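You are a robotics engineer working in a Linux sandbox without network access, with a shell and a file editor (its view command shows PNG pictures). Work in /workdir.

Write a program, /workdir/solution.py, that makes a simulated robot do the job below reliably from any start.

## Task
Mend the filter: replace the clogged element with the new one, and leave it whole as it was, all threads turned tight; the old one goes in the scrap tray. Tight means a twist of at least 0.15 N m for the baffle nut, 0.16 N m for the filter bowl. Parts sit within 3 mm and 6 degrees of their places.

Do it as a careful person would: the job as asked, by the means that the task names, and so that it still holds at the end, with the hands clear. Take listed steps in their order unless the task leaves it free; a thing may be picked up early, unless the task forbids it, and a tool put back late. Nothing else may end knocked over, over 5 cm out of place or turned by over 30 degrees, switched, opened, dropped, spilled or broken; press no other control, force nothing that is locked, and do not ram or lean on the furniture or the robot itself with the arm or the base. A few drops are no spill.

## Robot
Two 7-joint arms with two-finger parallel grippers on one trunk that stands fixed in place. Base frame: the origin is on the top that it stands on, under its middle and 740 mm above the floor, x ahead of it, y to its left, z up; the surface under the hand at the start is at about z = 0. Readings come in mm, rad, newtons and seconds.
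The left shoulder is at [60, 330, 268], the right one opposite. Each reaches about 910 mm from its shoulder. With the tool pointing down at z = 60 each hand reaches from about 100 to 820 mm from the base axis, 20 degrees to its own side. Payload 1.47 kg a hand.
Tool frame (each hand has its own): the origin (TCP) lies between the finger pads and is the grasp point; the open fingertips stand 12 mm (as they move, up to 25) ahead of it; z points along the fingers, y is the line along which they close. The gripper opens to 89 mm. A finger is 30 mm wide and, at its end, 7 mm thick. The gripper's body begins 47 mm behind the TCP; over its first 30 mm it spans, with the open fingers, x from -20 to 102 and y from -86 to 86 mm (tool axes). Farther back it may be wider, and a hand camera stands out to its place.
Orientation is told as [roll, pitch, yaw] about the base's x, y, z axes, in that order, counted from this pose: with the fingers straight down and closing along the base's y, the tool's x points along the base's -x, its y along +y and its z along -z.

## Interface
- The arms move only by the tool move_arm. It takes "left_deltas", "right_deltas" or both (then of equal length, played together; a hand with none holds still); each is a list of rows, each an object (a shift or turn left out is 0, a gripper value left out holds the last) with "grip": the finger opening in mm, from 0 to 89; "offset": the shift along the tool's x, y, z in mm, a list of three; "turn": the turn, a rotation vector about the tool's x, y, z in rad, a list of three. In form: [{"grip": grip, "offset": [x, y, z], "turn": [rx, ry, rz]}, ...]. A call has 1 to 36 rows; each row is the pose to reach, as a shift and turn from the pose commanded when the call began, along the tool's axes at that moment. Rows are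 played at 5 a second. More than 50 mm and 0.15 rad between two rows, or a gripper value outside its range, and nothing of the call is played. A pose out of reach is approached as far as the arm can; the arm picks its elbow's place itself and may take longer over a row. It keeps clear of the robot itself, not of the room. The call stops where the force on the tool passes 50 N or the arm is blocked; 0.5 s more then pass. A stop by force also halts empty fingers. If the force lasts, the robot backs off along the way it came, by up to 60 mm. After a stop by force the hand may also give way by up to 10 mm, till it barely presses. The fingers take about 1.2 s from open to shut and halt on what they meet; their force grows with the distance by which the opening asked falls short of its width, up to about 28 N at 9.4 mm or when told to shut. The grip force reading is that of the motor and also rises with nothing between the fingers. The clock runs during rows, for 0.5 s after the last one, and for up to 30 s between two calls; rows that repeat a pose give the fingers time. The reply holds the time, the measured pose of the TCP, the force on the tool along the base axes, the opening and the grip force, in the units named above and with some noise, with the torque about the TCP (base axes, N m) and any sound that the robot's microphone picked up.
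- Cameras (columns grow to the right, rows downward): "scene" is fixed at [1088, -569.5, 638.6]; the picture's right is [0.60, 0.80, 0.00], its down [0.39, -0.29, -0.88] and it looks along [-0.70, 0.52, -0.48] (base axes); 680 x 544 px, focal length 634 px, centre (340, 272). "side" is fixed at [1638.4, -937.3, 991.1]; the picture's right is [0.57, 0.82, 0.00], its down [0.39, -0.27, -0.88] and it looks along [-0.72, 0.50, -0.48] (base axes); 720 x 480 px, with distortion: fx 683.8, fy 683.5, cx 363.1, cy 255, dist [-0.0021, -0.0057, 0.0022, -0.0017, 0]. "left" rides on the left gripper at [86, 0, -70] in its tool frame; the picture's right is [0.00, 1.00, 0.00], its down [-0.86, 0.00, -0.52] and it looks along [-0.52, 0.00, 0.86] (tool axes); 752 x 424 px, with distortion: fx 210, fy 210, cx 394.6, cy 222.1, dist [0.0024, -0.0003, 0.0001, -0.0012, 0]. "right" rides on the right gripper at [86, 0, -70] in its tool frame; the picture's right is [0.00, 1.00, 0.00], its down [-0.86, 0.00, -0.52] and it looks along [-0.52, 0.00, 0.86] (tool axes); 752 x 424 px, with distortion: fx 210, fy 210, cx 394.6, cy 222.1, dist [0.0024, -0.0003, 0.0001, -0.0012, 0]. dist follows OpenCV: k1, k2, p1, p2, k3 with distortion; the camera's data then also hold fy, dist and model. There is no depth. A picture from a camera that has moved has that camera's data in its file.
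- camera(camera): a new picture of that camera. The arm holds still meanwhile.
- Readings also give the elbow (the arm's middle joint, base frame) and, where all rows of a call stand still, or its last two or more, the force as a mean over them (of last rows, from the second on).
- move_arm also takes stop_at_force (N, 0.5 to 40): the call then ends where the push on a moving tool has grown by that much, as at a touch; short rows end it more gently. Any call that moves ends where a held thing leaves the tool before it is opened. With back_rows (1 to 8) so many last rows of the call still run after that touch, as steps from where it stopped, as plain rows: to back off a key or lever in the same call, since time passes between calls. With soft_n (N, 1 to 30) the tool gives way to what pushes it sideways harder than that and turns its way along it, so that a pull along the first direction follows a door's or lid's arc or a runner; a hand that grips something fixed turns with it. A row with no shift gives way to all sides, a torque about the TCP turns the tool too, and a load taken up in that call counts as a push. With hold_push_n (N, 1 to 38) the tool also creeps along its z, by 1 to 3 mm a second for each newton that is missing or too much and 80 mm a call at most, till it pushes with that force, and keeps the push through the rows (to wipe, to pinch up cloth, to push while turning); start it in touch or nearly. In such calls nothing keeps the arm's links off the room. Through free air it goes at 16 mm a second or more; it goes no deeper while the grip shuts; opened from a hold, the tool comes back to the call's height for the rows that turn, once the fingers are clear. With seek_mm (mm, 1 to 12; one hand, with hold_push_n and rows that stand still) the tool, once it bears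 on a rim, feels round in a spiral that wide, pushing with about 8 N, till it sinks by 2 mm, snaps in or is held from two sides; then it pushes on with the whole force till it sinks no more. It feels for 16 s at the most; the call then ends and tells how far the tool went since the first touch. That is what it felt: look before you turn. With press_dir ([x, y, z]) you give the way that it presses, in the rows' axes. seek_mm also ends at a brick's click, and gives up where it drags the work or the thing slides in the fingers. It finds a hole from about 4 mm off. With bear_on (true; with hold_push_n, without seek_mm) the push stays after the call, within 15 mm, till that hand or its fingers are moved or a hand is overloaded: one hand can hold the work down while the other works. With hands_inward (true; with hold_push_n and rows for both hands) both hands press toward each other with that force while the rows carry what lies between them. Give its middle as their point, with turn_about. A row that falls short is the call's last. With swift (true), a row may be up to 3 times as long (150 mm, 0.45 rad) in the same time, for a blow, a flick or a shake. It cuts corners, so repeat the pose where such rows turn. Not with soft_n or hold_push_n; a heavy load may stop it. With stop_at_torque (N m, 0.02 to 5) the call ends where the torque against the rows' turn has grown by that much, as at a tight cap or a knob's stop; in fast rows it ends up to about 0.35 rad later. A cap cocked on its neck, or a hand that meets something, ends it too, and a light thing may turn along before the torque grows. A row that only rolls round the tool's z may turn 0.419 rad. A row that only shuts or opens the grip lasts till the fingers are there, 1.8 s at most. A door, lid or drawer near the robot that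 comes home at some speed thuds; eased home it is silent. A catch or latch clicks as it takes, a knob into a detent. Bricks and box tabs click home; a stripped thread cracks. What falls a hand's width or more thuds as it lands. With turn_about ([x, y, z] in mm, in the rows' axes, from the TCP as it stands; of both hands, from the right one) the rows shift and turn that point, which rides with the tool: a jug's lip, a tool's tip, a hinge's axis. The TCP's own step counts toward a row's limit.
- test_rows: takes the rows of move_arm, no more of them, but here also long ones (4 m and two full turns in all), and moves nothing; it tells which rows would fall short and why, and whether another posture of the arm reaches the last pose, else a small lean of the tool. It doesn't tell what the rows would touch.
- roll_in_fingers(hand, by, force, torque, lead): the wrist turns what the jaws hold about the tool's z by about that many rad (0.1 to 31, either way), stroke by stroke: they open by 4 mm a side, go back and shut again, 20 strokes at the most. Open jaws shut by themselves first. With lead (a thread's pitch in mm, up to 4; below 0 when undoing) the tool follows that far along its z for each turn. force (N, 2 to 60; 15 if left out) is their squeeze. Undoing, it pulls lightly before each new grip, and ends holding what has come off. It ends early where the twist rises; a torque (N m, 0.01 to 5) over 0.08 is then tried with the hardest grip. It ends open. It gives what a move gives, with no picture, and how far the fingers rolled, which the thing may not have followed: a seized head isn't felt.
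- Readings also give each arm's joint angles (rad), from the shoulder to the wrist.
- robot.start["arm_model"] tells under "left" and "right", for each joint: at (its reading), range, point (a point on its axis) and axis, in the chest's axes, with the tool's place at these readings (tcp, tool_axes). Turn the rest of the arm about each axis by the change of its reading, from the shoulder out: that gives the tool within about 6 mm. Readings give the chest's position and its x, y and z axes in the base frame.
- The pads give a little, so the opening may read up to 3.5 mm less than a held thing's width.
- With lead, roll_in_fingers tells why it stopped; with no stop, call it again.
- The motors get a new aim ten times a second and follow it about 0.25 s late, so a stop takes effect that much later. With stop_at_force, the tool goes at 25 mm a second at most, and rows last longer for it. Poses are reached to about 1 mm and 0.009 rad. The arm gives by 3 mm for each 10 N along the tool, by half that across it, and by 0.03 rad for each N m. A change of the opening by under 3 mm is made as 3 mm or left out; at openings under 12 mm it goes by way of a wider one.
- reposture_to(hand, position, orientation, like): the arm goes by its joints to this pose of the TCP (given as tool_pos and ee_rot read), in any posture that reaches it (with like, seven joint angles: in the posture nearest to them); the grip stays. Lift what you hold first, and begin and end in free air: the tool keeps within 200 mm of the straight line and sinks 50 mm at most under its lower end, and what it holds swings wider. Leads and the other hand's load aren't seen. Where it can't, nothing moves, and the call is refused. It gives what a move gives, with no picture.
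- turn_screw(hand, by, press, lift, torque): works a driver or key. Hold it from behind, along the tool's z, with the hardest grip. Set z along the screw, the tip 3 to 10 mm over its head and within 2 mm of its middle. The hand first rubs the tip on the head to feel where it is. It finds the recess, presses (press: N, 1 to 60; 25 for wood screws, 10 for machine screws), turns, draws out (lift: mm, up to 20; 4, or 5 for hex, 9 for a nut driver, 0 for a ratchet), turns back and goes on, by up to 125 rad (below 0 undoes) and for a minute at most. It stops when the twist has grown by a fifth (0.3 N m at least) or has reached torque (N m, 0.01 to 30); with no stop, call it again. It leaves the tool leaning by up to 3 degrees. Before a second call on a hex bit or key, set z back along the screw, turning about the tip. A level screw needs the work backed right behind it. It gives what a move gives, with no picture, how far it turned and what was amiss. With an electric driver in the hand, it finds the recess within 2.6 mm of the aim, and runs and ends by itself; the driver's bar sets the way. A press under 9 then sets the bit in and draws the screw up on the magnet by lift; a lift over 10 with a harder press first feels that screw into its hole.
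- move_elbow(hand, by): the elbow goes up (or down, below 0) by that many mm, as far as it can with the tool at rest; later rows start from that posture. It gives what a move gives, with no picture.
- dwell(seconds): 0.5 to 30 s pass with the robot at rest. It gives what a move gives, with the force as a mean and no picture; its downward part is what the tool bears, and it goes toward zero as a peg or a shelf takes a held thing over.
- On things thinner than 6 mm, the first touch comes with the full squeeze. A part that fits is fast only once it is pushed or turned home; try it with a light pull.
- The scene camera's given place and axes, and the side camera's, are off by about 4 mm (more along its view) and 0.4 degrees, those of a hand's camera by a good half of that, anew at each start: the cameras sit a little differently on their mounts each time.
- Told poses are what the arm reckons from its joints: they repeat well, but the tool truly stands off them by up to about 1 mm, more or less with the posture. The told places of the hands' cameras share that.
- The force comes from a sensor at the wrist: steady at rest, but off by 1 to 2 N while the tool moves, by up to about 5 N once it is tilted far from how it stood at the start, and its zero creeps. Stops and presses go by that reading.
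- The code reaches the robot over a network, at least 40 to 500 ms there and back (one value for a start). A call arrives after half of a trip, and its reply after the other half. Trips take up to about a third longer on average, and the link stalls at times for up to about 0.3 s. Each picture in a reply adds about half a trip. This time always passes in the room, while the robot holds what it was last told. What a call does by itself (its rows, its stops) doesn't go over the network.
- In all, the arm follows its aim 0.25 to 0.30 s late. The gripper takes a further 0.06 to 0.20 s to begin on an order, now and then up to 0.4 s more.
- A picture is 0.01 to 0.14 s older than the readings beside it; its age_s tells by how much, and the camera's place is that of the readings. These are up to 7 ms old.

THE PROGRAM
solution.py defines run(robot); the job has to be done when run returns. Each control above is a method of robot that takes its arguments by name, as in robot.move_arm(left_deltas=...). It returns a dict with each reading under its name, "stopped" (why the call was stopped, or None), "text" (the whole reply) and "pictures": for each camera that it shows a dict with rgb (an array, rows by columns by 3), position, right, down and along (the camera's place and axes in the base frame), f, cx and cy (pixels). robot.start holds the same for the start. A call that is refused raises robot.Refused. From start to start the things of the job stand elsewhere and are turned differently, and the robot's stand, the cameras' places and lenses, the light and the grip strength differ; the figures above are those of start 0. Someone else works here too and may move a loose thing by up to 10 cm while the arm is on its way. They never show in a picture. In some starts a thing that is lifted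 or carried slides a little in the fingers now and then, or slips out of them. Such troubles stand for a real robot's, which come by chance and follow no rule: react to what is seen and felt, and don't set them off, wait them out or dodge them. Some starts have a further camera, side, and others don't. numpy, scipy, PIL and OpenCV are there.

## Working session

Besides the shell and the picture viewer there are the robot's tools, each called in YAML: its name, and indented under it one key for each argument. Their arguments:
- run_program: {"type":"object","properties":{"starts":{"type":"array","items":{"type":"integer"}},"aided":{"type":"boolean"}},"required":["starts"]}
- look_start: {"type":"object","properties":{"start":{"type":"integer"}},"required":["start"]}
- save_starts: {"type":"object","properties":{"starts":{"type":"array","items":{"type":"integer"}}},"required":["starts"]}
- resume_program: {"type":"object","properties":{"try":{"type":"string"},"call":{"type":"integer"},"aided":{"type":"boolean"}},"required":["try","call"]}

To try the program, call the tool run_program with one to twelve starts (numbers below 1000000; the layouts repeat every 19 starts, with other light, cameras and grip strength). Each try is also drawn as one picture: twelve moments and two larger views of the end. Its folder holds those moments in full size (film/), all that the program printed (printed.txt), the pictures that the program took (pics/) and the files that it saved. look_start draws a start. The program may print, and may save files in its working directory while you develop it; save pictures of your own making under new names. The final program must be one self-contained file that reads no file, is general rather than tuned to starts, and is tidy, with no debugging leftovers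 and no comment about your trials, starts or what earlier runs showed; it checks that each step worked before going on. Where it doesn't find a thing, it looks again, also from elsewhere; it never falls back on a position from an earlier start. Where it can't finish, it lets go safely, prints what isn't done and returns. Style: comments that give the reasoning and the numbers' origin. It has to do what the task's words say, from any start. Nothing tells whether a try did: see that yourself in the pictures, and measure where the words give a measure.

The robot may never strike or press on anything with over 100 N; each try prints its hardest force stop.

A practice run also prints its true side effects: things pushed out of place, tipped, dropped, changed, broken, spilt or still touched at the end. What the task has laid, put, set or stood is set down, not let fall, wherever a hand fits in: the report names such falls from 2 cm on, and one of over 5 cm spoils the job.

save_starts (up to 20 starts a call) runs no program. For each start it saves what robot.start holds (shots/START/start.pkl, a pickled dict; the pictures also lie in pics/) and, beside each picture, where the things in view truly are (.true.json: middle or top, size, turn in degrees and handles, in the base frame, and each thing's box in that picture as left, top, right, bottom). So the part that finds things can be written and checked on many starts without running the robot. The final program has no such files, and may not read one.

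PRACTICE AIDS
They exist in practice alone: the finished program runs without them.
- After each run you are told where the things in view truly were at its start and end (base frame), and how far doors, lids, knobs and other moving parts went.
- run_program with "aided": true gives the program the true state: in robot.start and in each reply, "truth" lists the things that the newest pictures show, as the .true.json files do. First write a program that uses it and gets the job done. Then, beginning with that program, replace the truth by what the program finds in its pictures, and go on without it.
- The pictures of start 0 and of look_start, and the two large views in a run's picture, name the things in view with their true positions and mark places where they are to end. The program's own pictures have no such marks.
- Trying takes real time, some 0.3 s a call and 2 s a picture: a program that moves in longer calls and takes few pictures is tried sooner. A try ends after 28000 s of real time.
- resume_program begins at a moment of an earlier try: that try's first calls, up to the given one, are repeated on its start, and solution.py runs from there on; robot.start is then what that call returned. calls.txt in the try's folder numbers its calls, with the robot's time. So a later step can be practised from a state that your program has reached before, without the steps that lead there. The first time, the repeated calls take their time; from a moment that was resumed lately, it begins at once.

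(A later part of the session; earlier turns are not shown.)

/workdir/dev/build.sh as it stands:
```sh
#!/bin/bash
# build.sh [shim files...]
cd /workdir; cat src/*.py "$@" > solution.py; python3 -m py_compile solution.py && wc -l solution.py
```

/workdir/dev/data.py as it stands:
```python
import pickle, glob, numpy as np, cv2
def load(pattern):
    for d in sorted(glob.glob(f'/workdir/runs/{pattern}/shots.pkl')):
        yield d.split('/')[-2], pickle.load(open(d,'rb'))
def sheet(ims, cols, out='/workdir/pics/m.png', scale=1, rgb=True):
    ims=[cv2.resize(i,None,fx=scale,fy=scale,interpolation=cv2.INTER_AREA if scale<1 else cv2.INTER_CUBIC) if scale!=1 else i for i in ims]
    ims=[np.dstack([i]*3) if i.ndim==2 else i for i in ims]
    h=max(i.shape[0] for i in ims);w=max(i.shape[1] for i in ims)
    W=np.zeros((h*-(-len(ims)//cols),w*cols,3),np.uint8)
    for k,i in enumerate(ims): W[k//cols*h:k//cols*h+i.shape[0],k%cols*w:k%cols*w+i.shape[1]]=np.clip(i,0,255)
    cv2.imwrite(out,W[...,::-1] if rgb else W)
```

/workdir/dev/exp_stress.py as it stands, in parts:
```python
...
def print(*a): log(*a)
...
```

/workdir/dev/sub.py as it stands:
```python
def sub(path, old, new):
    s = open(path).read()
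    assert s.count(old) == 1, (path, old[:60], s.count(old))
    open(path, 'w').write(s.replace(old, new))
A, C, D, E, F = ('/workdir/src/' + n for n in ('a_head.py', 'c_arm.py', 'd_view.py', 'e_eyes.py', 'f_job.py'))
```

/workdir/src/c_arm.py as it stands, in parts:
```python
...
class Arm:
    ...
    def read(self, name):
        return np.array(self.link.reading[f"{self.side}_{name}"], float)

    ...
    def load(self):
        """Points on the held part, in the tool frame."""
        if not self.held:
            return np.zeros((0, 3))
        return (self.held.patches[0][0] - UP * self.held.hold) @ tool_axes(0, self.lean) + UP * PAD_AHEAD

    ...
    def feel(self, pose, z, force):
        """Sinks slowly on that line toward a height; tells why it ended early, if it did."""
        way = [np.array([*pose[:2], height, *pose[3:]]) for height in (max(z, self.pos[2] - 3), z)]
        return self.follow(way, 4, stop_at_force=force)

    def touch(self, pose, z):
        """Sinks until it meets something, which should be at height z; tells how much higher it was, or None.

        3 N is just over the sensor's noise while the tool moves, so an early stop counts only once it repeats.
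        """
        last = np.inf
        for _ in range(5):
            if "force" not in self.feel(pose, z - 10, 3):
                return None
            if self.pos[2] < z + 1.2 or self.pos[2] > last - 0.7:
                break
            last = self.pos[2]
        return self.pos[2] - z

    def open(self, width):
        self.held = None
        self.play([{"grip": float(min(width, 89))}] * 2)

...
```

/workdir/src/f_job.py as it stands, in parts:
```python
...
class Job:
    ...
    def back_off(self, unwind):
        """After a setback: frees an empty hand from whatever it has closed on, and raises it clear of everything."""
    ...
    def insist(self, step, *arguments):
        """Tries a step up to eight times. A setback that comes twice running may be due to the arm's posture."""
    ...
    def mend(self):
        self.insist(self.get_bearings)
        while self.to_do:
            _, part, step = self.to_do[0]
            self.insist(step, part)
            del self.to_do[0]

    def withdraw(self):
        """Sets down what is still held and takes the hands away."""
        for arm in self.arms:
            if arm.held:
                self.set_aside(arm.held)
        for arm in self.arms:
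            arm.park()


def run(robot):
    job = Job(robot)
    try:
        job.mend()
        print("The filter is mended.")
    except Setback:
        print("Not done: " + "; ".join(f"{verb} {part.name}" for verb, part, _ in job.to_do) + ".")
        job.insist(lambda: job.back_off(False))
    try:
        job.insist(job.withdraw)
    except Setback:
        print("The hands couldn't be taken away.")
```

View /workdir/runs/036_start308/film.png

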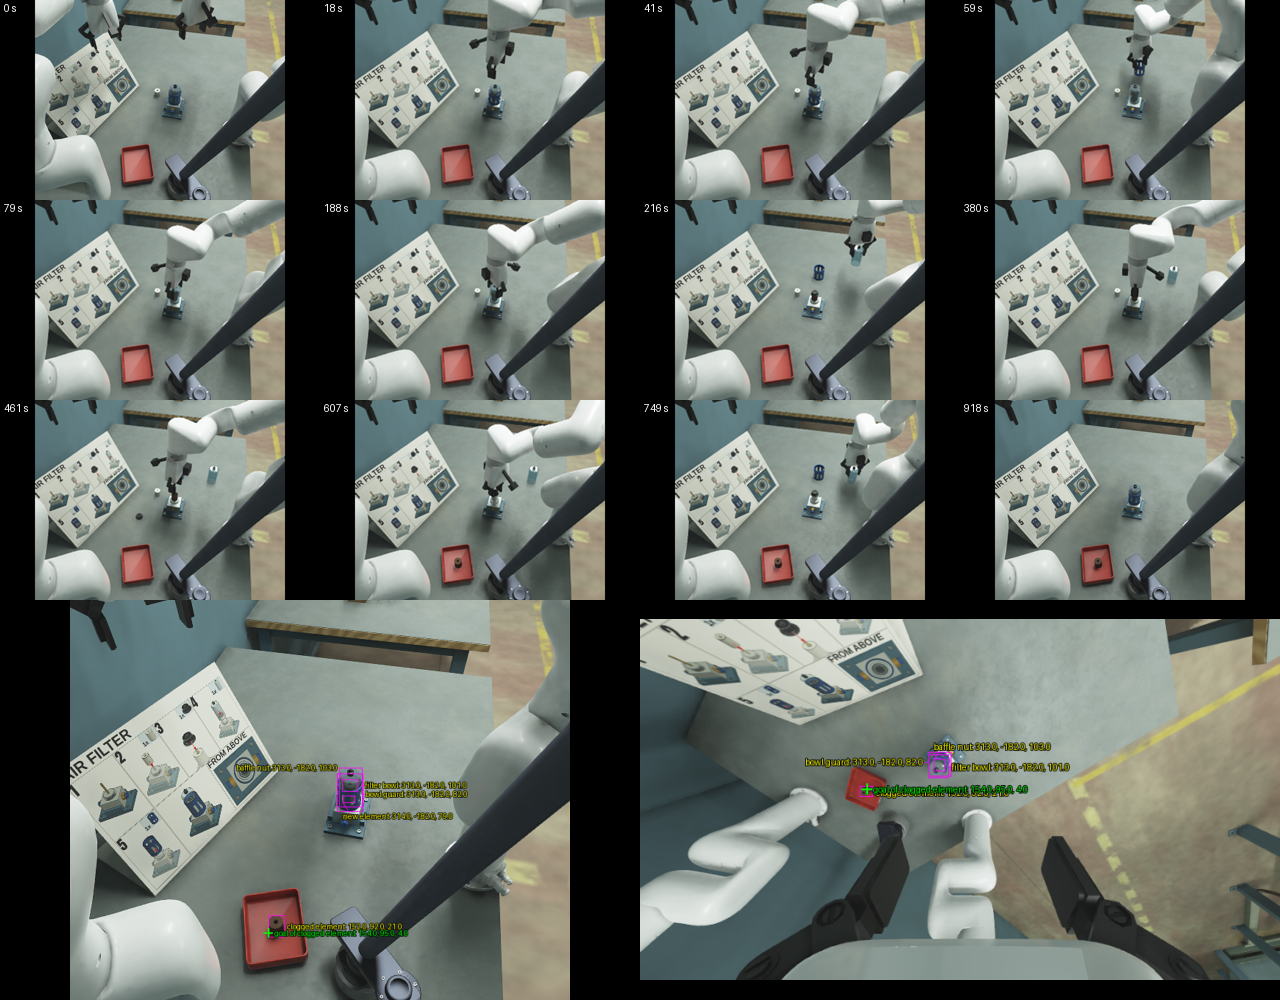

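```bash
cd /workdir && cp -r src dev/src_036 && dev/build.sh dev/shim.py dev/drops.py
```

```text
1417 solution.py
```

run_program:
  starts: [314,315,316,317,318,319,320,321,322,324,329,326]
  aided: true

```text
start 314: the program ran to its end; ended at 1033 s after 281 calls; force stops 0; side effects: none; picture: runs/037_start314/film.png
truly, at the start (base frame, mm): new element middle [378.0, -82.0, 17.0], turned 87.0 degrees; baffle nut middle [243.0, -111.0, 103.0], turned -45.0 degrees; filter bowl middle [243.0, -111.0, 101.0], turned -45.0 degrees; bowl guard middle [243.0, -111.0, 82.0], turned -45.0 degrees; clogged element middle [243.0, -111.0, 79.0], turned -45.0 degrees; filter scrap top [137.0, 87.0, 4.0], turned -84.0 degrees; leaflet middle [586.0, 61.0, 133.0], turned -31.0 degrees
truly, at the end (base frame, mm): new element middle [243.0, -112.0, 79.0], turned -111.0 degrees; baffle nut middle [243.0, -111.0, 103.0], turned -62.0 degrees; filter bowl middle [243.0, -111.0, 101.0], turned -27.0 degrees; bowl guard middle [243.0, -111.0, 82.0], turned -61.0 degrees; clogged element middle [136.0, 85.0, 21.0], turned -70.0 degrees; filter scrap top [137.0, 87.0, 4.0], turned -84.0 degrees
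Setback: the bowl guard didn't come to rest.
Setback: the bowl guard didn't come to rest.
DROPPED new element from [281. -97. 172.] to ([357.0, -3.0, 13.0], 90)
Setback: the new element slipped out of the fingers.
Setback: the new element isn't on the filter.
Setback: the bowl guard slipped out of the fingers.
The filter is mended.

start 315: the program ran to its end; ended at 1100 s after 243 calls; force stops 0; side effects: none; picture: runs/037_start315/film.png
truly, at the start (base frame, mm): new element middle [403.0, -256.0, 17.0], turned 147.0 degrees; baffle nut middle [313.0, -182.0, 103.0], turned -45.0 degrees; filter bowl middle [313.0, -182.0, 101.0], turned -45.0 degrees; bowl guard middle [313.0, -182.0, 82.0], turned -45.0 degrees; clogged element middle [313.0, -182.0, 79.0], turned -45.0 degrees; filter scrap top [179.0, -48.0, 4.0], turned -19.0 degrees; leaflet middle [540.0, -8.0, 133.0], turned -48.0 degrees; scrap tray middle [179.0, -48.0, 15.0], turned -19.0 degrees
truly, at the end (base frame, mm): new element middle [314.0, -182.0, 79.0], turned -122.0 degrees; baffle nut middle [313.0, -182.0, 103.0], turned -83.0 degrees; filter bowl middle [313.0, -182.0, 101.0], turned -33.0 degrees; bowl guard middle [313.0, -182.0, 82.0], turned -39.0 degrees; clogged element middle [180.0, -43.0, 17.0], turned 157.0 degrees; filter scrap top [179.0, -48.0, 4.0], turned -19.0 degrees
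DROPPED clogged element from [206. -70. 159.] to ([254.0, -106.0, 13.0], 90)
Setback: the clogged element slipped out of the fingers.
The filter is mended.

start 316: the program ran to its end; ended at 1017 s after 232 calls; force stops 0; side effects: none; picture: runs/037_start316/film.png
truly, at the start (base frame, mm): new element middle [623.0, -99.0, 17.0], turned -146.0 degrees; baffle nut middle [500.0, -57.0, 103.0], turned 0.0 degrees; filter bowl middle [500.0, -57.0, 101.0], turned 0.0 degrees; bowl guard middle [500.0, -57.0, 82.0], turned 0.0 degrees; clogged element middle [500.0, -57.0, 79.0], turned 0.0 degrees; filter scrap top [206.0, -23.0, 4.0], turned -13.0 degrees; leaflet middle [582.0, 218.0, 133.0], turned 8.0 degrees; scrap tray middle [206.0, -23.0, 15.0], turned -13.0 degrees
truly, at the end (base frame, mm): new element middle [500.0, -57.0, 79.0], turned -137.0 degrees; baffle nut middle [500.0, -57.0, 103.0], turned -74.0 degrees; filter bowl middle [500.0, -57.0, 101.0], turned 9.0 degrees; bowl guard middle [500.0, -57.0, 82.0], turned -1.0 degrees; clogged element middle [205.0, -25.0, 21.0], turned 32.0 degrees; filter scrap top [206.0, -23.0, 4.0], turned -13.0 degrees
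DROPPED bowl guard from [ 506. -227.  197.] to ([495.0, -202.0, 32.0], 0)
Setback: the bowl guard slipped out of the fingers.
The filter is mended.

start 317: the program ran to its end; ended at 1034 s after 274 calls; force stops 0; side effects: none; picture: runs/037_start317/film.png
truly, at the start (base frame, mm): new element middle [457.0, -343.0, 17.0], turned 13.0 degrees; baffle nut middle [207.0, -217.0, 103.0], turned -45.0 degrees; filter bowl middle [207.0, -217.0, 101.0], turned -45.0 degrees; bowl guard middle [207.0, -217.0, 82.0], turned -45.0 degrees; clogged element middle [207.0, -217.0, 79.0], turned -45.0 degrees; filter scrap top [104.0, 102.0, 4.0], turned -67.0 degrees; leaflet middle [511.0, -69.0, 133.0], turned -32.0 degrees; scrap tray middle [104.0, 102.0, 15.0], turned -67.0 degrees
truly, at the end (base frame, mm): new element middle [207.0, -217.0, 79.0], turned 51.0 degrees; baffle nut middle [207.0, -217.0, 103.0], turned -74.0 degrees; filter bowl middle [207.0, -217.0, 101.0], turned -34.0 degrees; bowl guard middle [207.0, -217.0, 82.0], turned 114.0 degrees; clogged element middle [105.0, 103.0, 21.0], turned -34.0 degrees; filter scrap top [104.0, 102.0, 4.0], turned -67.0 degrees
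DROPPED bowl guard from [ 307. -319.  213.] to ([488.0, -585.0, 27.0], 90)
Setback: the bowl guard slipped out of the fingers.
Setback: the baffle nut has moved.
The filter is mended.

start 318: the program ran to its end; ended at 1146 s after 294 calls; force stops 0; side effects: none; picture: runs/037_start318/film.png
truly, at the start (base frame, mm): new element middle [425.0, -104.0, 17.0], turned 89.0 degrees; baffle nut middle [313.0, -182.0, 103.0], turned -45.0 degrees; filter bowl middle [313.0, -182.0, 101.0], turned -45.0 degrees; bowl guard middle [313.0, -182.0, 82.0], turned -45.0 degrees; clogged element middle [313.0, -182.0, 79.0], turned -45.0 degrees; filter scrap top [203.0, -32.0, 4.0], turned -60.0 degrees; leaflet middle [633.0, -49.0, 133.0], turned -43.0 degrees; scrap tray middle [203.0, -32.0, 15.0], turned -60.0 degrees
truly, at the end (base frame, mm): new element middle [313.0, -182.0, 79.0], turned -24.0 degrees; baffle nut middle [313.0, -182.0, 103.0], turned -35.0 degrees; filter bowl middle [313.0, -182.0, 101.0], turned -34.0 degrees; bowl guard middle [313.0, -182.0, 82.0], turned -46.0 degrees; clogged element middle [202.0, -33.0, 21.0], turned -26.0 degrees; filter scrap top [203.0, -32.0, 4.0], turned -60.0 degrees
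DROPPED new element from [ 327. -173.  174.] to ([484.0, -200.0, 13.0], 90)
Setback: the new element slipped out of the fingers.
Setback: the new element isn't on the filter.
The filter is mended.

start 319: the program ran to its end; ended at 1037 s after 244 calls; force stops 0; side effects: none; picture: runs/037_start319/film.png
truly, at the start (base frame, mm): new element middle [415.0, 123.0, 17.0], turned -167.0 degrees; baffle nut middle [600.0, 57.0, 103.0], turned 180.0 degrees; filter bowl middle [600.0, 57.0, 101.0], turned 180.0 degrees; bowl guard middle [600.0, 57.0, 82.0], turned 180.0 degrees; clogged element middle [600.0, 57.0, 79.0], turned 180.0 degrees; filter scrap top [866.0, 147.0, 4.0], turned 150.0 degrees; leaflet middle [593.0, -217.0, 133.0], turned 165.0 degrees
truly, at the end (base frame, mm): new element middle [600.0, 57.0, 79.0], turned -165.0 degrees; baffle nut middle [600.0, 57.0, 103.0], turned 174.0 degrees; filter bowl middle [600.0, 57.0, 101.0], turned -166.0 degrees; bowl guard middle [600.0, 57.0, 82.0], turned 179.0 degrees; clogged element middle [848.0, 154.0, 21.0], turned 173.0 degrees; filter scrap top [866.0, 147.0, 4.0], turned 150.0 degrees
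DROPPED clogged element from [653.  74. 160.] to ([773.0, -56.0, 17.0], 0)
Setback: the clogged element slipped out of the fingers.
The filter is mended.

start 320: the program ran to its end; ended at 1524 s after 462 calls; force stops 0; side effects: filter guard on the floor; picture: runs/037_start320/film.png
truly, at the start (base frame, mm): new element middle [657.0, 135.0, 17.0], turned -49.0 degrees; baffle nut middle [600.0, 57.0, 103.0], turned -180.0 degrees; filter bowl middle [600.0, 57.0, 101.0], turned 180.0 degrees; bowl guard middle [600.0, 57.0, 82.0], turned 180.0 degrees; clogged element middle [600.0, 57.0, 79.0], turned -180.0 degrees; filter scrap top [888.0, 127.0, 4.0], turned 147.0 degrees; leaflet middle [698.0, -268.0, 133.0], turned -173.0 degrees
truly, at the end (base frame, mm): new element middle [601.0, 57.0, 79.0], turned 13.0 degrees; baffle nut middle [600.0, 57.0, 103.0], turned 177.0 degrees; filter bowl middle [600.0, 57.0, 101.0], turned -169.0 degrees; bowl guard middle [-1187.0, 621.0, -713.0], turned 145.0 degrees; clogged element middle [870.0, 140.0, 21.0], turned -166.0 degrees; filter scrap top [888.0, 127.0, 4.0], turned 147.0 degrees
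DROPPED bowl guard from [598.  85. 251.] to ([-1184.0, 618.0, -713.0], 90)
Setback: the bowl guard slipped out of the fingers.
Setback: the bowl guard isn't on the filter.
Setback: can't find the bowl guard.
Setback: can't find the bowl guard.
Setback: can't find the bowl guard.
Setback: can't find the bowl guard.
Setback: can't find the bowl guard.
Setback: can't find the bowl guard.
Not done: snap on the bowl guard.

start 321: the program ran to its end; ended at 932 s after 219 calls; force stops 0; side effects: none; picture: runs/037_start321/film.png
truly, at the start (base frame, mm): new element middle [215.0, -222.0, 17.0], turned 127.0 degrees; baffle nut middle [193.0, 50.0, 103.0], turned -90.0 degrees; filter bowl middle [193.0, 50.0, 101.0], turned -90.0 degrees; bowl guard middle [193.0, 50.0, 82.0], turned -90.0 degrees; clogged element middle [193.0, 50.0, 79.0], turned -90.0 degrees; filter scrap top [217.0, 221.0, 4.0], turned -113.0 degrees; leaflet middle [508.0, -39.0, 133.0], turned -89.0 degrees; scrap tray middle [217.0, 221.0, 15.0], turned -113.0 degrees
truly, at the end (base frame, mm): new element middle [193.0, 50.0, 79.0], turned 139.0 degrees; baffle nut middle [193.0, 50.0, 103.0], turned 130.0 degrees; filter bowl middle [193.0, 50.0, 101.0], turned -78.0 degrees; bowl guard middle [193.0, 50.0, 82.0], turned -90.0 degrees; clogged element middle [218.0, 221.0, 21.0], turned -60.0 degrees; filter scrap top [217.0, 221.0, 4.0], turned -113.0 degrees
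DROPPED new element from [ 217. -153.  158.] to ([216.0, -180.0, 17.0], 0)
Setback: the new element slipped out of the fingers.
The filter is mended.

start 322: the program ran to its end; ended at 1045 s after 248 calls; force stops 0; side effects: none; picture: runs/037_start322/film.png
truly, at the start (base frame, mm): new element middle [194.0, -278.0, 17.0], turned -4.0 degrees; baffle nut middle [193.0, -50.0, 103.0], turned -90.0 degrees; filter bowl middle [193.0, -50.0, 101.0], turned -90.0 degrees; bowl guard middle [193.0, -50.0, 82.0], turned -90.0 degrees; clogged element middle [193.0, -50.0, 79.0], turned -90.0 degrees; filter scrap top [284.0, 227.0, 4.0], turned -55.0 degrees; leaflet middle [501.0, -48.0, 133.0], turned -93.0 degrees; scrap tray middle [284.0, 227.0, 15.0], turned -55.0 degrees
truly, at the end (base frame, mm): new element middle [193.0, -49.0, 79.0], turned 38.0 degrees; baffle nut middle [193.0, -50.0, 103.0], turned -125.0 degrees; filter bowl middle [193.0, -50.0, 101.0], turned -81.0 degrees; bowl guard middle [193.0, -50.0, 82.0], turned -90.0 degrees; clogged element middle [285.0, 231.0, 21.0], turned -95.0 degrees; filter scrap top [284.0, 227.0, 4.0], turned -55.0 degrees
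DROPPED bowl guard from [146. 125. 195.] to ([154.0, 110.0, 32.0], 0)
Setback: the bowl guard slipped out of the fingers.
The filter is mended.

start 324: the program ran to its end; ended at 1111 s after 281 calls; force stops 0; side effects: none; picture: runs/037_start324/film.png
truly, at the start (base frame, mm): new element middle [429.0, -139.0, 17.0], turned 120.0 degrees; baffle nut middle [207.0, -76.0, 103.0], turned -45.0 degrees; filter bowl middle [207.0, -76.0, 101.0], turned -45.0 degrees; bowl guard middle [207.0, -76.0, 82.0], turned -45.0 degrees; clogged element middle [207.0, -76.0, 79.0], turned -45.0 degrees; filter scrap top [85.0, 149.0, 4.0], turned -34.0 degrees; leaflet middle [490.0, 75.0, 133.0], turned -60.0 degrees
truly, at the end (base frame, mm): new element middle [207.0, -76.0, 79.0], turned -87.0 degrees; baffle nut middle [207.0, -76.0, 103.0], turned -72.0 degrees; filter bowl middle [207.0, -76.0, 101.0], turned -32.0 degrees; bowl guard middle [207.0, -76.0, 82.0], turned -47.0 degrees; clogged element middle [89.0, 150.0, 21.0], turned -40.0 degrees; filter scrap top [85.0, 149.0, 4.0], turned -34.0 degrees
Setback: the baffle nut slipped out of the fingers.
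Setback: the clogged element slipped out of the fingers.
DROPPED new element from [352. -96. 159.] to ([526.0, -244.0, 13.0], 90)
Setback: the new element slipped out of the fingers.
The filter is mended.

start 329: the program ran to its end; ended at 1160 s after 291 calls; force stops 0; side effects: none; picture: runs/037_start329/film.png
truly, at the start (base frame, mm): new element middle [128.0, -91.0, 17.0], turned 119.0 degrees; baffle nut middle [193.0, -150.0, 103.0], turned -90.0 degrees; filter bowl middle [193.0, -150.0, 101.0], turned -90.0 degrees; bowl guard middle [193.0, -150.0, 82.0], turned -90.0 degrees; clogged element middle [193.0, -150.0, 79.0], turned -90.0 degrees; filter scrap top [192.0, 142.0, 4.0], turned -113.0 degrees; leaflet middle [590.0, -84.0, 133.0], turned -80.0 degrees; scrap tray middle [192.0, 142.0, 15.0], turned -113.0 degrees
truly, at the end (base frame, mm): new element middle [193.0, -150.0, 79.0], turned -165.0 degrees; baffle nut middle [193.0, -150.0, 103.0], turned -119.0 degrees; filter bowl middle [193.0, -150.0, 101.0], turned 12.0 degrees; bowl guard middle [193.0, -150.0, 82.0], turned -87.0 degrees; clogged element middle [202.0, 159.0, 21.0], turned -70.0 degrees; filter scrap top [192.0, 142.0, 4.0], turned -113.0 degrees
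DROPPED filter bowl from [ 321. -225.  199.] to ([363.0, -204.0, 24.0], 90)
Setback: the filter bowl slipped out of the fingers.
Setback: the filter bowl is out of reach.
Setback: the filter bowl isn't where it was.
The filter is mended.

start 326: the program ran to its end; ended at 1056 s after 280 calls; force stops 0; side effects: none; picture: runs/037_start326/film.png
truly, at the start (base frame, mm): new element middle [369.0, -247.0, 17.0], turned -152.0 degrees; baffle nut middle [172.0, -182.0, 103.0], turned -45.0 degrees; filter bowl middle [172.0, -182.0, 101.0], turned -45.0 degrees; bowl guard middle [172.0, -182.0, 82.0], turned -45.0 degrees; clogged element middle [172.0, -182.0, 79.0], turned -45.0 degrees; filter scrap top [108.0, 106.0, 4.0], turned -74.0 degrees; leaflet middle [474.0, 41.0, 133.0], turned -48.0 degrees
truly, at the end (base frame, mm): new element middle [172.0, -182.0, 79.0], turned -20.0 degrees; baffle nut middle [172.0, -182.0, 103.0], turned -76.0 degrees; filter bowl middle [172.0, -182.0, 101.0], turned -32.0 degrees; bowl guard middle [172.0, -182.0, 82.0], turned -44.0 degrees; clogged element middle [107.0, 106.0, 21.0], turned -68.0 degrees; filter scrap top [108.0, 106.0, 4.0], turned -74.0 degrees
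DROPPED new element from [ 224. -180.  173.] to ([362.0, -67.0, 13.0], 90)
Setback: the new element slipped out of the fingers.
Setback: the new element isn't on the filter.
The filter is mended.
```

```bash
cd /workdir && for s in 321 329; do grep -E "^-- roll|^-- height_of" runs/037_start$s/log.txt | cut -c1-150 | tail -13; echo; done; grep -n -B14 -A6 "Setback: the bowl guard didn't come" runs/037_start314/log.txt | grep -v shot | cut -c1-170 | head -60
```

```text
-- roll left baffle nut -31 30 -> (16.06,) cpu 0.0
-- roll left baffle nut -19.64 30 -> (15.71,) cpu 0.0
-- roll left baffle nut -3.93 30 -> (3.93,) cpu 0.0
-- roll left baffle nut 31 30 -> (19.2,) cpu 0.0
-- roll left baffle nut 31 30 -> (15.71,) cpu 0.0
-- roll left baffle nut 31 30 -> (4.54,the twist at the wrist rose to the torque asked for) cpu 0.0
-- roll left baffle nut 1 30 -> (0.63,the twist at the wrist rose to the torque asked for) cpu 0.0
-- roll left baffle nut 1 30 -> (0.02,the twist at the wrist rose to the torque asked for) cpu 0.0
-- height_of left baffle nut [192.84, 49.61, 125.0, 2.01, 0.0] 9 -> -0.3 cpu 0.0
-- roll left filter bowl 31 30 -> (18.34,the twist at the wrist rose to the torque asked for) cpu 0.0
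-- roll left filter bowl 1 30 -> (0.04,the twist at the wrist rose to the torque asked for) cpu 0.0
-- roll left filter bowl 1 30 -> (0.02,the twist at the wrist rose to the torque asked for) cpu 0.0
-- height_of left filter bowl [192.84, 49.61, 125.0, 2.01, 0.0] 11 -> 0.0 cpu 0.0

-- roll right baffle nut -31 30 -> (16.23,) cpu 0.0
-- roll right baffle nut -19.47 30 -> (12.57,) cpu 0.0
-- roll right baffle nut -6.9 30 -> (6.89,) cpu 0.0
-- roll right baffle nut 31 30 -> (19.37,) cpu 0.0
-- roll right baffle nut 31 30 -> (15.71,) cpu 0.0
-- roll right baffle nut 31 30 -> (2.32,the twist at the wrist rose to the torque asked for) cpu 0.0
-- roll right baffle nut 1 30 -> (1.0,) cpu 0.0
-- roll right baffle nut 1 30 -> (0.51,the twist at the wrist rose to the torque asked for) cpu 0.0
-- height_of right baffle nut [193.52, -150.38, 125.0, 4.07, 0.0] 9 -> 0.0 cpu 0.0
-- roll right filter bowl 31 30 -> (18.66,the twist at the wrist rose to the torque asked for) cpu 0.0
-- roll right filter bowl 1 30 -> (0.02,the twist at the wrist rose to the torque asked for) cpu 0.0
-- roll right filter bowl 1 30 -> (0.02,the twist at the wrist rose to the torque asked for) cpu 0.0
-- height_of right filter bowl [193.52, -150.38, 125.0, 4.07, 0.0] 11 -> -0.1 cpu 0.0

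40-  37.9 r move [241.8, -111.7, 201.9] roll=3.14 t=-0.01 w=80.0 F=[0.2, -0.2, 0.0] J=[0.8, 0.1, 0.0] 
41-  43.0 r move [241.7, -110.8, 116.3] roll=3.14 t=0.01 w=80.0 F=[0.1, 0.1, 0.4] J=[0.8, 0.1, 0.0] 
42-  44.8 r move [242.2, -111.2, 116.6] roll=3.14 t=0.01 w=54.4 F=[0.6, -0.3, 0.6] J=[0.8, 0.1, 0.0] 
43-  47.0 r move [242.4, -110.7, 136.3] roll=3.14 t=0.01 w=54.4 F=[0.0, -0.1, -0.4] J=[0.8, 0.1, 0.0] ['heard: pop']
44-  49.4 r move [241.3, -111.2, 237.9] roll=3.14 t=-0.00 w=54.4 F=[0.0, 0.1, -0.3] J=[0.8, 0.0, 0.0] 
45->> put_down right _
46--- plan _ 120 66.3 -> [381.87, -271.26, 66.0, 3.32, 0.0] cpu 0.0
47-  53.0 r move [382.6, -270.9, 185.3] roll=3.15 t=-0.00 w=54.0 F=[0.1, 0.0, -0.5] J=[0.4, -0.2, -0.1] 
49-   fit new element [377.61, -84.09, 0.0, 0.0, 0.0] d [0.3, 0.91, 0.0] s=0.73
50--- review right None -> False cpu 0.1
51-  55.0 r move [381.1, -271.5, 97.9] roll=3.14 t=-0.00 w=54.0 F=[0.3, 0.1, -0.5] J=[0.4, -0.3, -0.1] 
52-  58.0 r move [382.4, -271.5, 56.8] roll=3.14 t=-0.00 w=54.0 F=[-0.3, -0.1, 1.7] J=[0.4, -0.3, -0.1] 
53--- touch [381.87, -271.26, 66.0, 3.32, 0.0] 66.0 -> None cpu 0.0
54:Setback: the bowl guard didn't come to rest.
55->> back_off
56-  62.0 r move [381.9, -270.8, 248.8] roll=3.14 t=-0.00 w=54.0 F=[0.1, 0.2, 0.1] J=[0.4, -0.2, -0.1] 
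57->> set_aside bowl guard
58->> locate bowl guard
59->> put_down right _
60--- plan _ 120 66.3 -> [421.87, -251.26, 66.0, 3.36, 0.0] cpu 0.0
61-  63.8 r move [421.7, -251.6, 186.5] roll=3.14 t=0.01 w=54.0 F=[0.2, -0.2, -0.2] J=[0.5, -0.2, -0.1] 
63-   fit new element [377.43, -83.88, 0.0, 0.0, 0.0] d [-0.18, 0.21, 0.0] s=0.77
64--- review right None -> False cpu 0.1
65-  65.8 r move [421.6, -251.3, 97.1] roll=3.14 t=-0.00 w=54.0 F=[0.2, -0.2, -0.1] J=[0.5, -0.3, -0.0] 
66-  68.8 r move [421.6, -251.1, 55.9] roll=3.14 t=0.00 w=54.0 F=[0.2, -0.2, -0.2] J=[0.5, -0.3, 0.0] 
67--- touch [421.87, -251.26, 66.0, 3.36, 0.0] 66.0 -> None cpu 0.0
68:Setback: the bowl guard didn't come to rest.
69->> back_off
70-  72.8 r move [421.9, -250.1, 250.0] roll=3.14 t=-0.00 w=54.0 F=[0.2, 0.2, -0.4] J=[0.5, -0.2, -0.1] 
71->> unwind
72-  75.0 r move [491.8, -144.2, 250.5] roll=3.14 t=0.01 w=54.0 F=[0.2, 0.3, -0.3] J=[0.6, -0.2, -0.0] 
73--- go_to [491.96, -144.76, 380.0] 250.0 3.14 -> True cpu 0.0
74-  77.2 r move [492.4, -145.8, 379.8] roll=3.14 t=-0.00 w=54.4 F=[0.3, -0.2, -0.2] J=[0.6, -0.2, 0.0] 
```

```bash
cd /workdir && grep -n -A75 "DROPPED" runs/037_start329/log.txt | grep -v -E "shot|^[0-9]+-  [0-9]" | cut -c1-150 | head -60
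```

```text
90:DROPPED filter bowl from [ 321. -225.  199.] to ([363.0, -204.0, 24.0], 90)
91-Setback: the filter bowl slipped out of the fingers.
92->> back_off
95->> set_aside filter bowl
96->> locate filter bowl
98--- go_to [351.62, -267.07, 238.3] 260 3.14 -> True cpu 0.0
100-   search filter bowl 4931 [412.93, -211.6, 0.0, 0.0, 0.0] s=0.20
101-   search filter bowl 35784 [311.47, -207.57, 23.0, 0.06, 1.57] s=0.49
102->> pick right filter bowl _
103--- plan _ 120 70.4 -> None cpu 0.0
104->> pick right filter bowl _
105--- plan _ 120 70.4 -> None cpu 0.0
106->> pick left filter bowl _
108--- go_to [398.69, -418.27, 540.0] 540.0 3.14 -> True cpu 0.0
109--- plan _ 120 70.4 -> None cpu 0.0
110->> pick left filter bowl _
111--- plan _ 120 70.4 -> None cpu 0.0
112->> drag right filter bowl
113--- plan _ 120 0 -> [362.38, -227.33, 65.82, 4.71, 0.49] cpu 0.0
116-   fit filter bowl [312.04, -207.33, 23.0, 0.06, 1.57] d [0.58, 0.24, 0.0] s=0.44
117-   search filter bowl 1739 [256.13, -137.05, 0.0, 0.0, 0.0] s=0.16
118-   search filter bowl 12886 [311.92, -206.85, 23.0, 0.06, 1.57] s=0.44
119-   fit bowl guard [354.4, -150.73, 0.0, 0.0, 0.0] d [-0.62, -1.02, 0.0] s=0.63
120--- review right filter bowl -> False cpu 1.2
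126-   fit filter bowl [311.18, -208.11, 23.0, 0.05, 1.57] d [-0.29, 14.47, 0.0] s=0.45
127-   search filter bowl 1782 [256.54, -142.43, 0.0, 0.0, 0.0] s=0.16
128-   search filter bowl 13223 [311.13, -207.14, 23.0, 0.04, 1.57] s=0.45
129-   fit bowl guard [354.35, -151.05, 0.0, 0.0, 0.0] d [-0.05, -0.32, 0.0] s=0.63
130--- review right filter bowl -> True cpu 1.3
131->> pick right filter bowl _
132--- plan _ 120 70.4 -> None cpu 0.0
133->> pick right filter bowl _
134--- plan _ 120 70.4 -> None cpu 0.0
135->> pick left filter bowl _
137--- go_to [398.69, -418.27, 540.0] 540.0 4.44 -> True cpu 0.0
138--- plan _ 120 70.4 -> None cpu 0.0
139->> pick left filter bowl _
140--- plan _ 120 70.4 -> None cpu 0.0
141->> drag right filter bowl
142--- plan _ 120 0 -> [362.09, -227.73, 65.82, 4.71, 0.49] cpu 0.0
145-   fit filter bowl [311.33, -207.92, 23.0, 0.05, 1.57] d [0.2, -0.77, 0.0] s=0.45
146-   search filter bowl 1739 [256.85, -138.61, 0.0, 0.0, 0.0] s=0.15
147-   search filter bowl 12807 [311.31, -207.08, 23.0, 0.05, 1.57] s=0.45
148-   fit bowl guard [354.52, -150.63, 0.0, 0.0, 0.0] d [0.17, 0.42, 0.0] s=0.64
149--- review right filter bowl -> False cpu 1.3
155-   fit filter bowl [312.48, -204.54, 23.0, 0.06, 1.57] d [1.35, 17.61, 0.0] s=0.41
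156-   search filter bowl 1782 [255.74, -144.29, 0.0, 0.0, 0.0] s=0.16
157-   search filter bowl 13171 [312.36, -202.47, 23.0, 0.04, 1.57] s=0.45
158-   fit bowl guard [354.86, -150.14, 0.0, 0.0, 0.0] d [0.34, 0.49, 0.0] s=0.59
159--- review right filter bowl -> True cpu 1.3
160->> pick right filter bowl _
161--- plan _ 120 70.4 -> None cpu 0.0
162->> pick right filter bowl _
163--- plan _ 120 70.4 -> None cpu 0.0
164->> pick left filter bowl _
```

```bash
cd /workdir && sed -n 75,100p runs/037_start314/log.txt | cut -c1-170; grep -n -B12 -A14 "Setback: the bowl guard slipped" runs/037_start314/log.txt | cut -c1-200; sed -n 113,126p runs/037_start329/log.txt | grep -E "^  [0-9]" | cut -c1-200
```

```text
-- go_to [491.96, -144.76, 380.0] 380.0 3.14 -> True cpu 0.0
  78.2 r repo [491.8, -144.7, 379.6] roll=3.14 t=-0.00 w=54.4 F=[0.3, -0.1, -0.1] J=[0.6, -0.2, 0.0] 
>> set_aside bowl guard
>> locate bowl guard
>> put_down right _
-- plan _ 120 66.3 -> [361.87, -291.26, 66.0, 2.96, 0.0] cpu 0.0
  82.1 r move [362.6, -292.2, 186.2] roll=2.84 t=0.00 w=54.4 F=[0.1, 0.0, 0.0] J=[0.3, -0.2, -0.1] 
   shot 8
   fit new element [377.47, -84.67, 0.0, 0.0, 0.0] d [0.04, -0.79, 0.0] s=0.73
-- review right None -> False cpu 0.1
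  84.1 r move [362.0, -291.1, 97.4] roll=2.82 t=-0.00 w=54.4 F=[0.2, 0.4, -0.5] J=[0.3, -0.2, -0.1] 
  86.7 r move [361.6, -291.3, 66.7] roll=2.82 t=-0.00 w=54.4 F=[-0.1, 0.0, 0.4] J=[0.3, -0.2, -0.1] ["stopped in row 10 (right hand): the force on the tool changed by as 
-- touch [361.87, -291.26, 66.0, 2.96, 0.0] 66.0 -> 0.7 cpu 0.0
  88.1 r move [361.7, -291.3, 66.7] roll=2.82 t=-0.00 w=66.0 F=[0.1, 0.2, 0.3] J=[0.3, -0.2, -0.1] 
  90.2 r move [361.7, -290.8, 185.9] roll=2.83 t=0.01 w=66.0 F=[0.2, -0.2, 0.2] J=[0.3, -0.2, -0.1] 
   shot 9
   fit bowl guard [361.85, -290.26, 0.0, 0.0, 0.0] d [0.17, 1.01, 0.0] s=0.60
   fit new element [377.41, -84.34, 0.0, 0.0, 0.0] d [-0.06, 0.33, 0.0] s=0.73
-- review right bowl guard -> False cpu 0.2
>> set_aside filter bowl
>> locate filter bowl
>> take_off right filter bowl 0.0
-- plan _ 77.0 72.4 -> [241.87, -111.26, 125.0, 4.02, 0.0] cpu 0.0
  94.0 r move [243.1, -110.7, 201.9] roll=3.14 t=-0.00 w=72.0 F=[0.2, -0.1, 0.3] J=[0.8, 0.0, 0.0] 
  95.2 r move [241.0, -111.8, 180.2] roll=3.14 t=0.00 w=72.0 F=[0.3, 0.0, 0.1] J=[0.8, 0.0, 0.0] 
  96.8 r move [242.1, -111.6, 179.9] roll=3.14 t=0.00 w=23.6 F=[0.4, 0.1, 0.3] J=[0.8, 0.0, 0.0] 
451-   fit bowl guard [361.59, -290.07, 0.0, 0.0, 0.0] d [-2.97, -1.81, 0.0] s=0.60
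452--- review right bowl guard -> False cpu 0.1
453-  978.0 r move [361.3, -289.6, 120.8] roll=3.14 t=0.00 w=78.0 F=[0.8, 0.1, 0.5] J=[0.2, -0.1, -0.0] 
454-   shot 39
455-   fit bowl guard [361.64, -290.3, 0.0, 0.0, 0.0] d [0.05, -0.23, 0.0] s=0.61
456-  979.4 r move [361.7, -290.6, 105.6] roll=3.15 t=0.00 w=78.0 F=[0.1, 0.5, 0.2] J=[0.2, -0.1, -0.0] 
457-  982.2 r move [361.8, -290.0, 66.1] roll=3.14 t=0.00 w=78.0 F=[0.6, -0.1, 0.4] J=[0.2, -0.1, -0.0] 
458-  984.0 r move [361.8, -290.0, 66.4] roll=3.15 t=0.00 w=54.0 F=[0.8, 0.1, 0.6] J=[0.2, -0.1, -0.0] 
459-   shot 40
460-   fit bowl guard [362.25, -289.53] d [0.17, 0.57, 0.0] s=0.39
461--- in_hand right [0.0, 0.0, 66.0] (2.5,2.5) -> [0.25, -0.54, 66.0] cpu 0.1
462-  987.1 r move [362.2, -289.9, 186.0] roll=3.14 t=0.00 w=42.4 F=[0.8, 0.1, 0.1] J=[0.2, -0.1, -0.0] ['heard: thud', 'stopped in row 11 (right hand): the held thing left the tool; the commanded pos
463:Setback: the bowl guard slipped out of the fingers.
464->> back_off
465-  988.5 r move [362.2, -289.9, 185.9] roll=3.14 t=0.00 w=56.4 F=[0.8, 0.3, -0.1] J=[0.2, -0.1, -0.0] 
466-  990.5 r move [362.4, -290.0, 250.3] roll=3.14 t=0.00 w=56.4 F=[0.4, 0.0, 0.3] J=[0.2, -0.1, -0.0] 
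467->> mount bowl guard
468->> locate bowl guard
469-  992.0 r move [362.1, -290.2, 259.9] roll=3.15 t=-0.00 w=88.4 F=[0.7, -0.2, -0.3] J=[0.2, -0.1, -0.0] 
470--- go_to [362.43, -290.03, 238.3] 260 3.14 -> True cpu 0.0
471-   shot 41
472-   search bowl guard 3057 [362.45, -289.48, 0.0, 0.0, 0.0] s=0.62
473-   search bowl guard 42835 [392.32, -273.57, 27.0, 3.58, 1.57] s=0.25
474->> pick right bowl guard _
475--- plan _ 120 78.3 -> [362.45, -289.48, 66.0, 3.27, 0.0] cpu 0.0
476-  994.6 r move [362.4, -289.3, 185.9] roll=3.14 t=0.00 w=78.4 F=[0.4, 0.1, 0.2] J=[0.2, -0.1, -0.0] 
477-   shot 42
  240.5 r move [361.9, -226.6, 186.3] roll=4.38 t=0.49 w=0.0 F=[0.0, 1.3, -0.1] J=[0.9, -0.8, -0.0] 
  243.9 r move [362.3, -226.5, 80.1] roll=4.38 t=0.49 w=0.0 F=[-0.2, 0.9, -0.4] J=[1.2, -1.2, 0.0] 
  245.7 r move [362.7, -227.3, 64.8] roll=4.39 t=0.49 w=0.0 F=[-0.4, 0.5, -0.2] J=[1.3, -1.3, 0.1] ["stopped in row 6 (right hand): the force on the tool changed by as much as was asked; the commanded
  248.8 r move [363.2, -246.8, 53.0] roll=4.44 t=0.50 w=0.0 F=[0.5, -0.4, 2.9] J=[1.3, -1.4, 0.1] 
  251.8 r move [362.7, -245.2, 184.9] roll=4.44 t=0.49 w=0.0 F=[-0.3, 1.0, -0.1] J=[0.8, -0.8, -0.1] 
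```

```bash
cd /workdir/dev && cat > t_x.py <<'EOF'
from v import *
import pickle
S = pickle.load(open('/workdir/runs/037_start314/shots.pkl','rb'))
ims=[]
for i in (6,7,8,40):
    s=S[i]; print(i, s['tag'], s['pos'], s['width'], {k:(v['centre'],v.get('tilt'),v.get('turn')) for k,v in s['truth'].items() if k=='bowl guard'})
    ims.append(np.asarray(s['pic']['rgb'])[60:400,230:560])
cv2.imwrite('/tmp/x.png', np.hstack(ims)[...,::-1])
EOF
python3 t_x.py; grep -n "" /workdir/runs/037_start314/calls.txt | sed -n 22,40p | cut -c1-150
```

```text
6 review [ 382.6 -270.9  185.3] 54.0 {'bowl guard': ([383.0, -271.0, 161.0], 0, None)}
7 review [ 421.7 -251.6  186.5] 54.0 {'bowl guard': ([422.0, -251.0, 167.0], 1, None)}
8 review [ 362.6 -292.2  186.2] 54.4 {'bowl guard': ([363.0, -292.0, 152.0], 0, None)}
40 in_hand [ 361.8 -290.    66.4] 54.0 {'bowl guard': ([362.0, -290.0, 32.0], 0, None)}
22:22 43.0 s move_arm
23:23 44.8 s move_arm
24:24 47.0 s move_arm
25:25 49.4 s move_arm
26:26 49.5 s test_rows
27:27 53.0 s move_arm
28:28 53.1 s camera
29:29 55.0 s move_arm
30:30 58.0 s move_arm
31:31 62.0 s move_arm
32:32 62.1 s test_rows
33:33 63.8 s move_arm
34:34 63.9 s camera
35:35 65.8 s move_arm
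36:36 68.8 s move_arm
37:37 72.8 s move_arm
38:38 72.8 s test_rows
39:39 75.0 s move_arm
40:40 75.1 s test_rows
```

View /tmp/x.png

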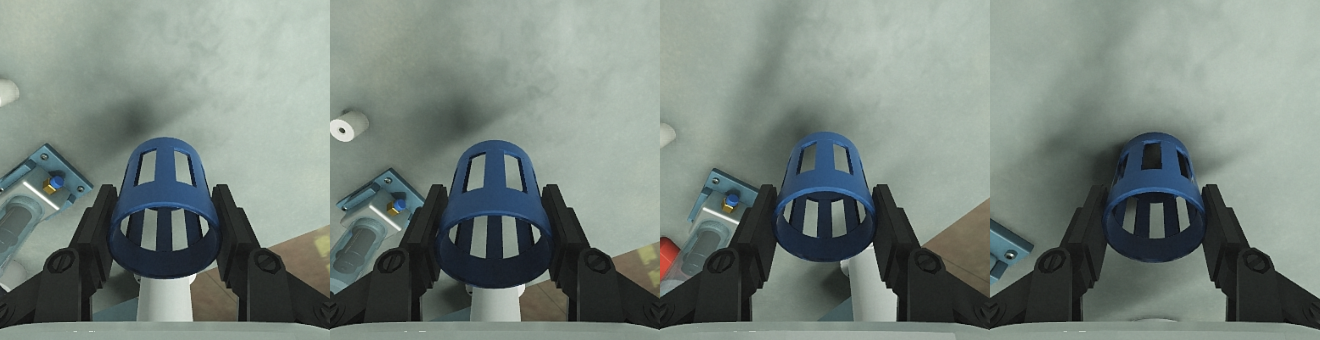

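```bash
cd /workdir && cat > dev/t_slide.py <<'EOF'
import pickle, glob, numpy as np, sys, collections
H={'bowl guard':(64,54),'filter bowl':(102,63),'baffle nut':(14,17),'new element':(34,23),'clogged element':(34,23)}
n=0; out=[]
for f in sorted(glob.glob('/workdir/runs/0[23]*/shots.pkl')):
    try: S=pickle.load(open(f,'rb'))
    except Exception: continue
    for i,s in enumerate(S):
        h=s.get('held')
        if h and h in s.get('truth',{}) and s['axes'][2,2]<-0.99 and s['truth'][h].get('tilt',0)<30:
            c=np.array(s['truth'][h]['centre'],float); ht,hold=H[h]
            d=c-(s['pos']+s['axes'][:,2]*(12+hold-ht/2)); n+=1
            if np.abs(d).max()>3: out.append((f.split('/')[3], i, s['tag'], h[-7:], np.round(d*[1,1,1]).astype(int).tolist(), s['truth'][h].get('tilt')))
print(n, len(out))
for o in out: print(*o)
EOF
python3 dev/t_slide.py | tail -90
```

```text
1313 49
020_start50 38 before_on er bowl [0, 0, -5] 0
020_start51 17 before_put er bowl [0, 1, -5] 0
021_start57 73 in_hand er bowl [1, 0, -4] 0
021_start57 74 review er bowl [0, 1, -4] 0
021_start65 9 review er bowl [-1, 0, -9] 1
021_start65 10 review er bowl [-1, 0, -8] 1
021_start74 8 review er bowl [0, 0, -7] 0
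021_start74 38 review er bowl [-2, 2, -6] 1
021_start75 9 review er bowl [-1, 0, -17] 0
021_start75 36 in_hand er bowl [-1, -3, -9] 0
021_start75 37 review er bowl [-2, -2, -9] 1
021_start75 42 in_hand er bowl [-1, -1, -3] 0
022_start74 8 review er bowl [-1, 0, -3] 1
022_start75 6 review l guard [0, -1, 4] 1
022_start75 7 review l guard [0, 0, 4] 1
022_start75 9 review er bowl [0, 0, -4] 0
024_start77 10 review er bowl [0, 0, -6] 1
024_start79 35 in_hand er bowl [0, 0, -6] 0
024_start79 36 in_hand er bowl [0, 0, -6] 0
024_start80 36 in_hand er bowl [-1, 0, -4] 0
024_start80 37 in_hand er bowl [-1, 0, -4] 0
024_start86 6 review l guard [2, 0, 4] 1
026_start109 8 review er bowl [0, 0, -3] 0
026_start110 8 review er bowl [1, 0, -3] 0
026_start110 34 in_hand l guard [-1, 2, 6] 0
026_start91 8 review er bowl [0, 1, -18] 1
026_start91 9 review er bowl [0, 1, -18] 1
026_start91 11 review fle nut [0, 0, -4] 0
026_start92 8 review er bowl [1, 0, -5] 1
027_start79 11 review er bowl [1, 0, -6] 0
027_start80 28 in_hand er bowl [-1, 0, -12] 0
027_start80 29 in_hand er bowl [-1, 0, -12] 0
029_start115 55 review element [118, -196, -73] 0
029_start115 56 review element [115, -189, -74] 0
029_start117 42 in_hand er bowl [1, 1, -4] 0
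029_start117 43 in_hand er bowl [1, 1, -4] 0
029_start119 33 in_hand er bowl [-1, 0, -13] 0
029_start119 34 in_hand er bowl [-1, 0, -13] 0
029_start132 8 review er bowl [-4, -4, -2] 0
032_start136 15 review er bowl [0, 0, -4] 2
033_start138 44 in_hand l guard [0, 0, 3] 0
033_start144 12 review element [1, 1, 6] 0
035_start9 6 review l guard [1, -1, 5] 1
036_start311 28 in_hand er bowl [0, 1, -24] 0
036_start311 29 in_hand er bowl [0, 1, -24] 0
037_start314 6 review l guard [0, 0, 10] 0
037_start314 7 review l guard [0, 1, 14] 1
037_start317 13 review er bowl [0, 0, -5] 1
037_start322 36 in_hand l guard [0, -1, 4] 0
```

```bash
cd /workdir && cat > /tmp/e.py <<'EOF'
import sys; sys.path.insert(0,'/workdir/dev')
from sub import *
sub(C, '''        last = np.inf
        for _ in range(5):
            if "force" not in self.feel(pose, z - 10, 3):
''', '''        # A load may have slid up in the fingers, and then comes to rest that much later.
        lowest, last = z - (25 if self.held else 10), np.inf
        for _ in range(5):
            if "force" not in self.feel(pose, lowest, 3):
''')
s=open(F).read()
a=s.index("def run(robot):")
sub(F, s[a:], '''def run(robot):
    job = Job(robot)
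    try:
        job.mend()
        print("The filter is mended.")
    except Setback:
        print("Not done: " + "; ".join(f"{verb} {part.name}" for verb, part, _ in job.to_do) + ".")
    try:
        job.insist(job.withdraw)
    except Setback:
        print("The hands couldn't be taken away.")
''')
sub(F, '''        """Sets down what is still held and takes the hands away."""
        for arm in self.arms:
''', '''        """Sets down what is still held and takes the hands away."""
        if self.to_do:
            self.back_off(unwind=False)
        for arm in self.arms:
''')
EOF
python3 /tmp/e.py; grep -n "def lower_on" -A24 src/f_job.py
```

```text
388:    def lower_on(self, arm, part, pose, gripped):
389-        """Lowers the held part till it rests on its thread, catch or seat.
390-
391-        If it stops high, it has either slid down in the fingers or stands off centre on the rim or the stud. Only then
392-        does it feel its way, for one that is on already would be dragged askew.
393-        """
394-        rest, limit = pose[2] + part.rest, min(0.45 * (part.rim - part.rest), 3)
395-        arm.level(pose, min(pose[2] + part.rim + part.give, arm.pos[2]))
396-        high = arm.touch(pose, rest)
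397-        if high is not None and high > limit:
398-            # Comparing two looks cancels the camera's errors.
399-            slid = self.in_hand(arm, gripped + 3 * UP, (0.3, 0.3, 5))[2] - gripped[2]
400-            if slid > part.height / 4:
401-                raise Setback(f"the {part.name} has slid too far in the fingers")
402-            if high - slid > limit:
403-                arm.play([{}] * 5, hold_push_n=6, seek_mm=4)
404-                # Feeling its way takes it 80 down at the most, which is less than the guard has to go.
405-                if arm.pos[2] - rest - slid > limit:
406-                    arm.touch(arm.pose, rest + slid)
407-            high = arm.pos[2] - rest - slid
408-        if high is None or high > limit + 0.7:
409-            raise Setback(f"the {part.name} didn't go on")
410-
411-    def screw_home(self, arm, part, pose):
412-        """A thread that binds early is crossed, so the twist counts only with the part back at its old height."""
```

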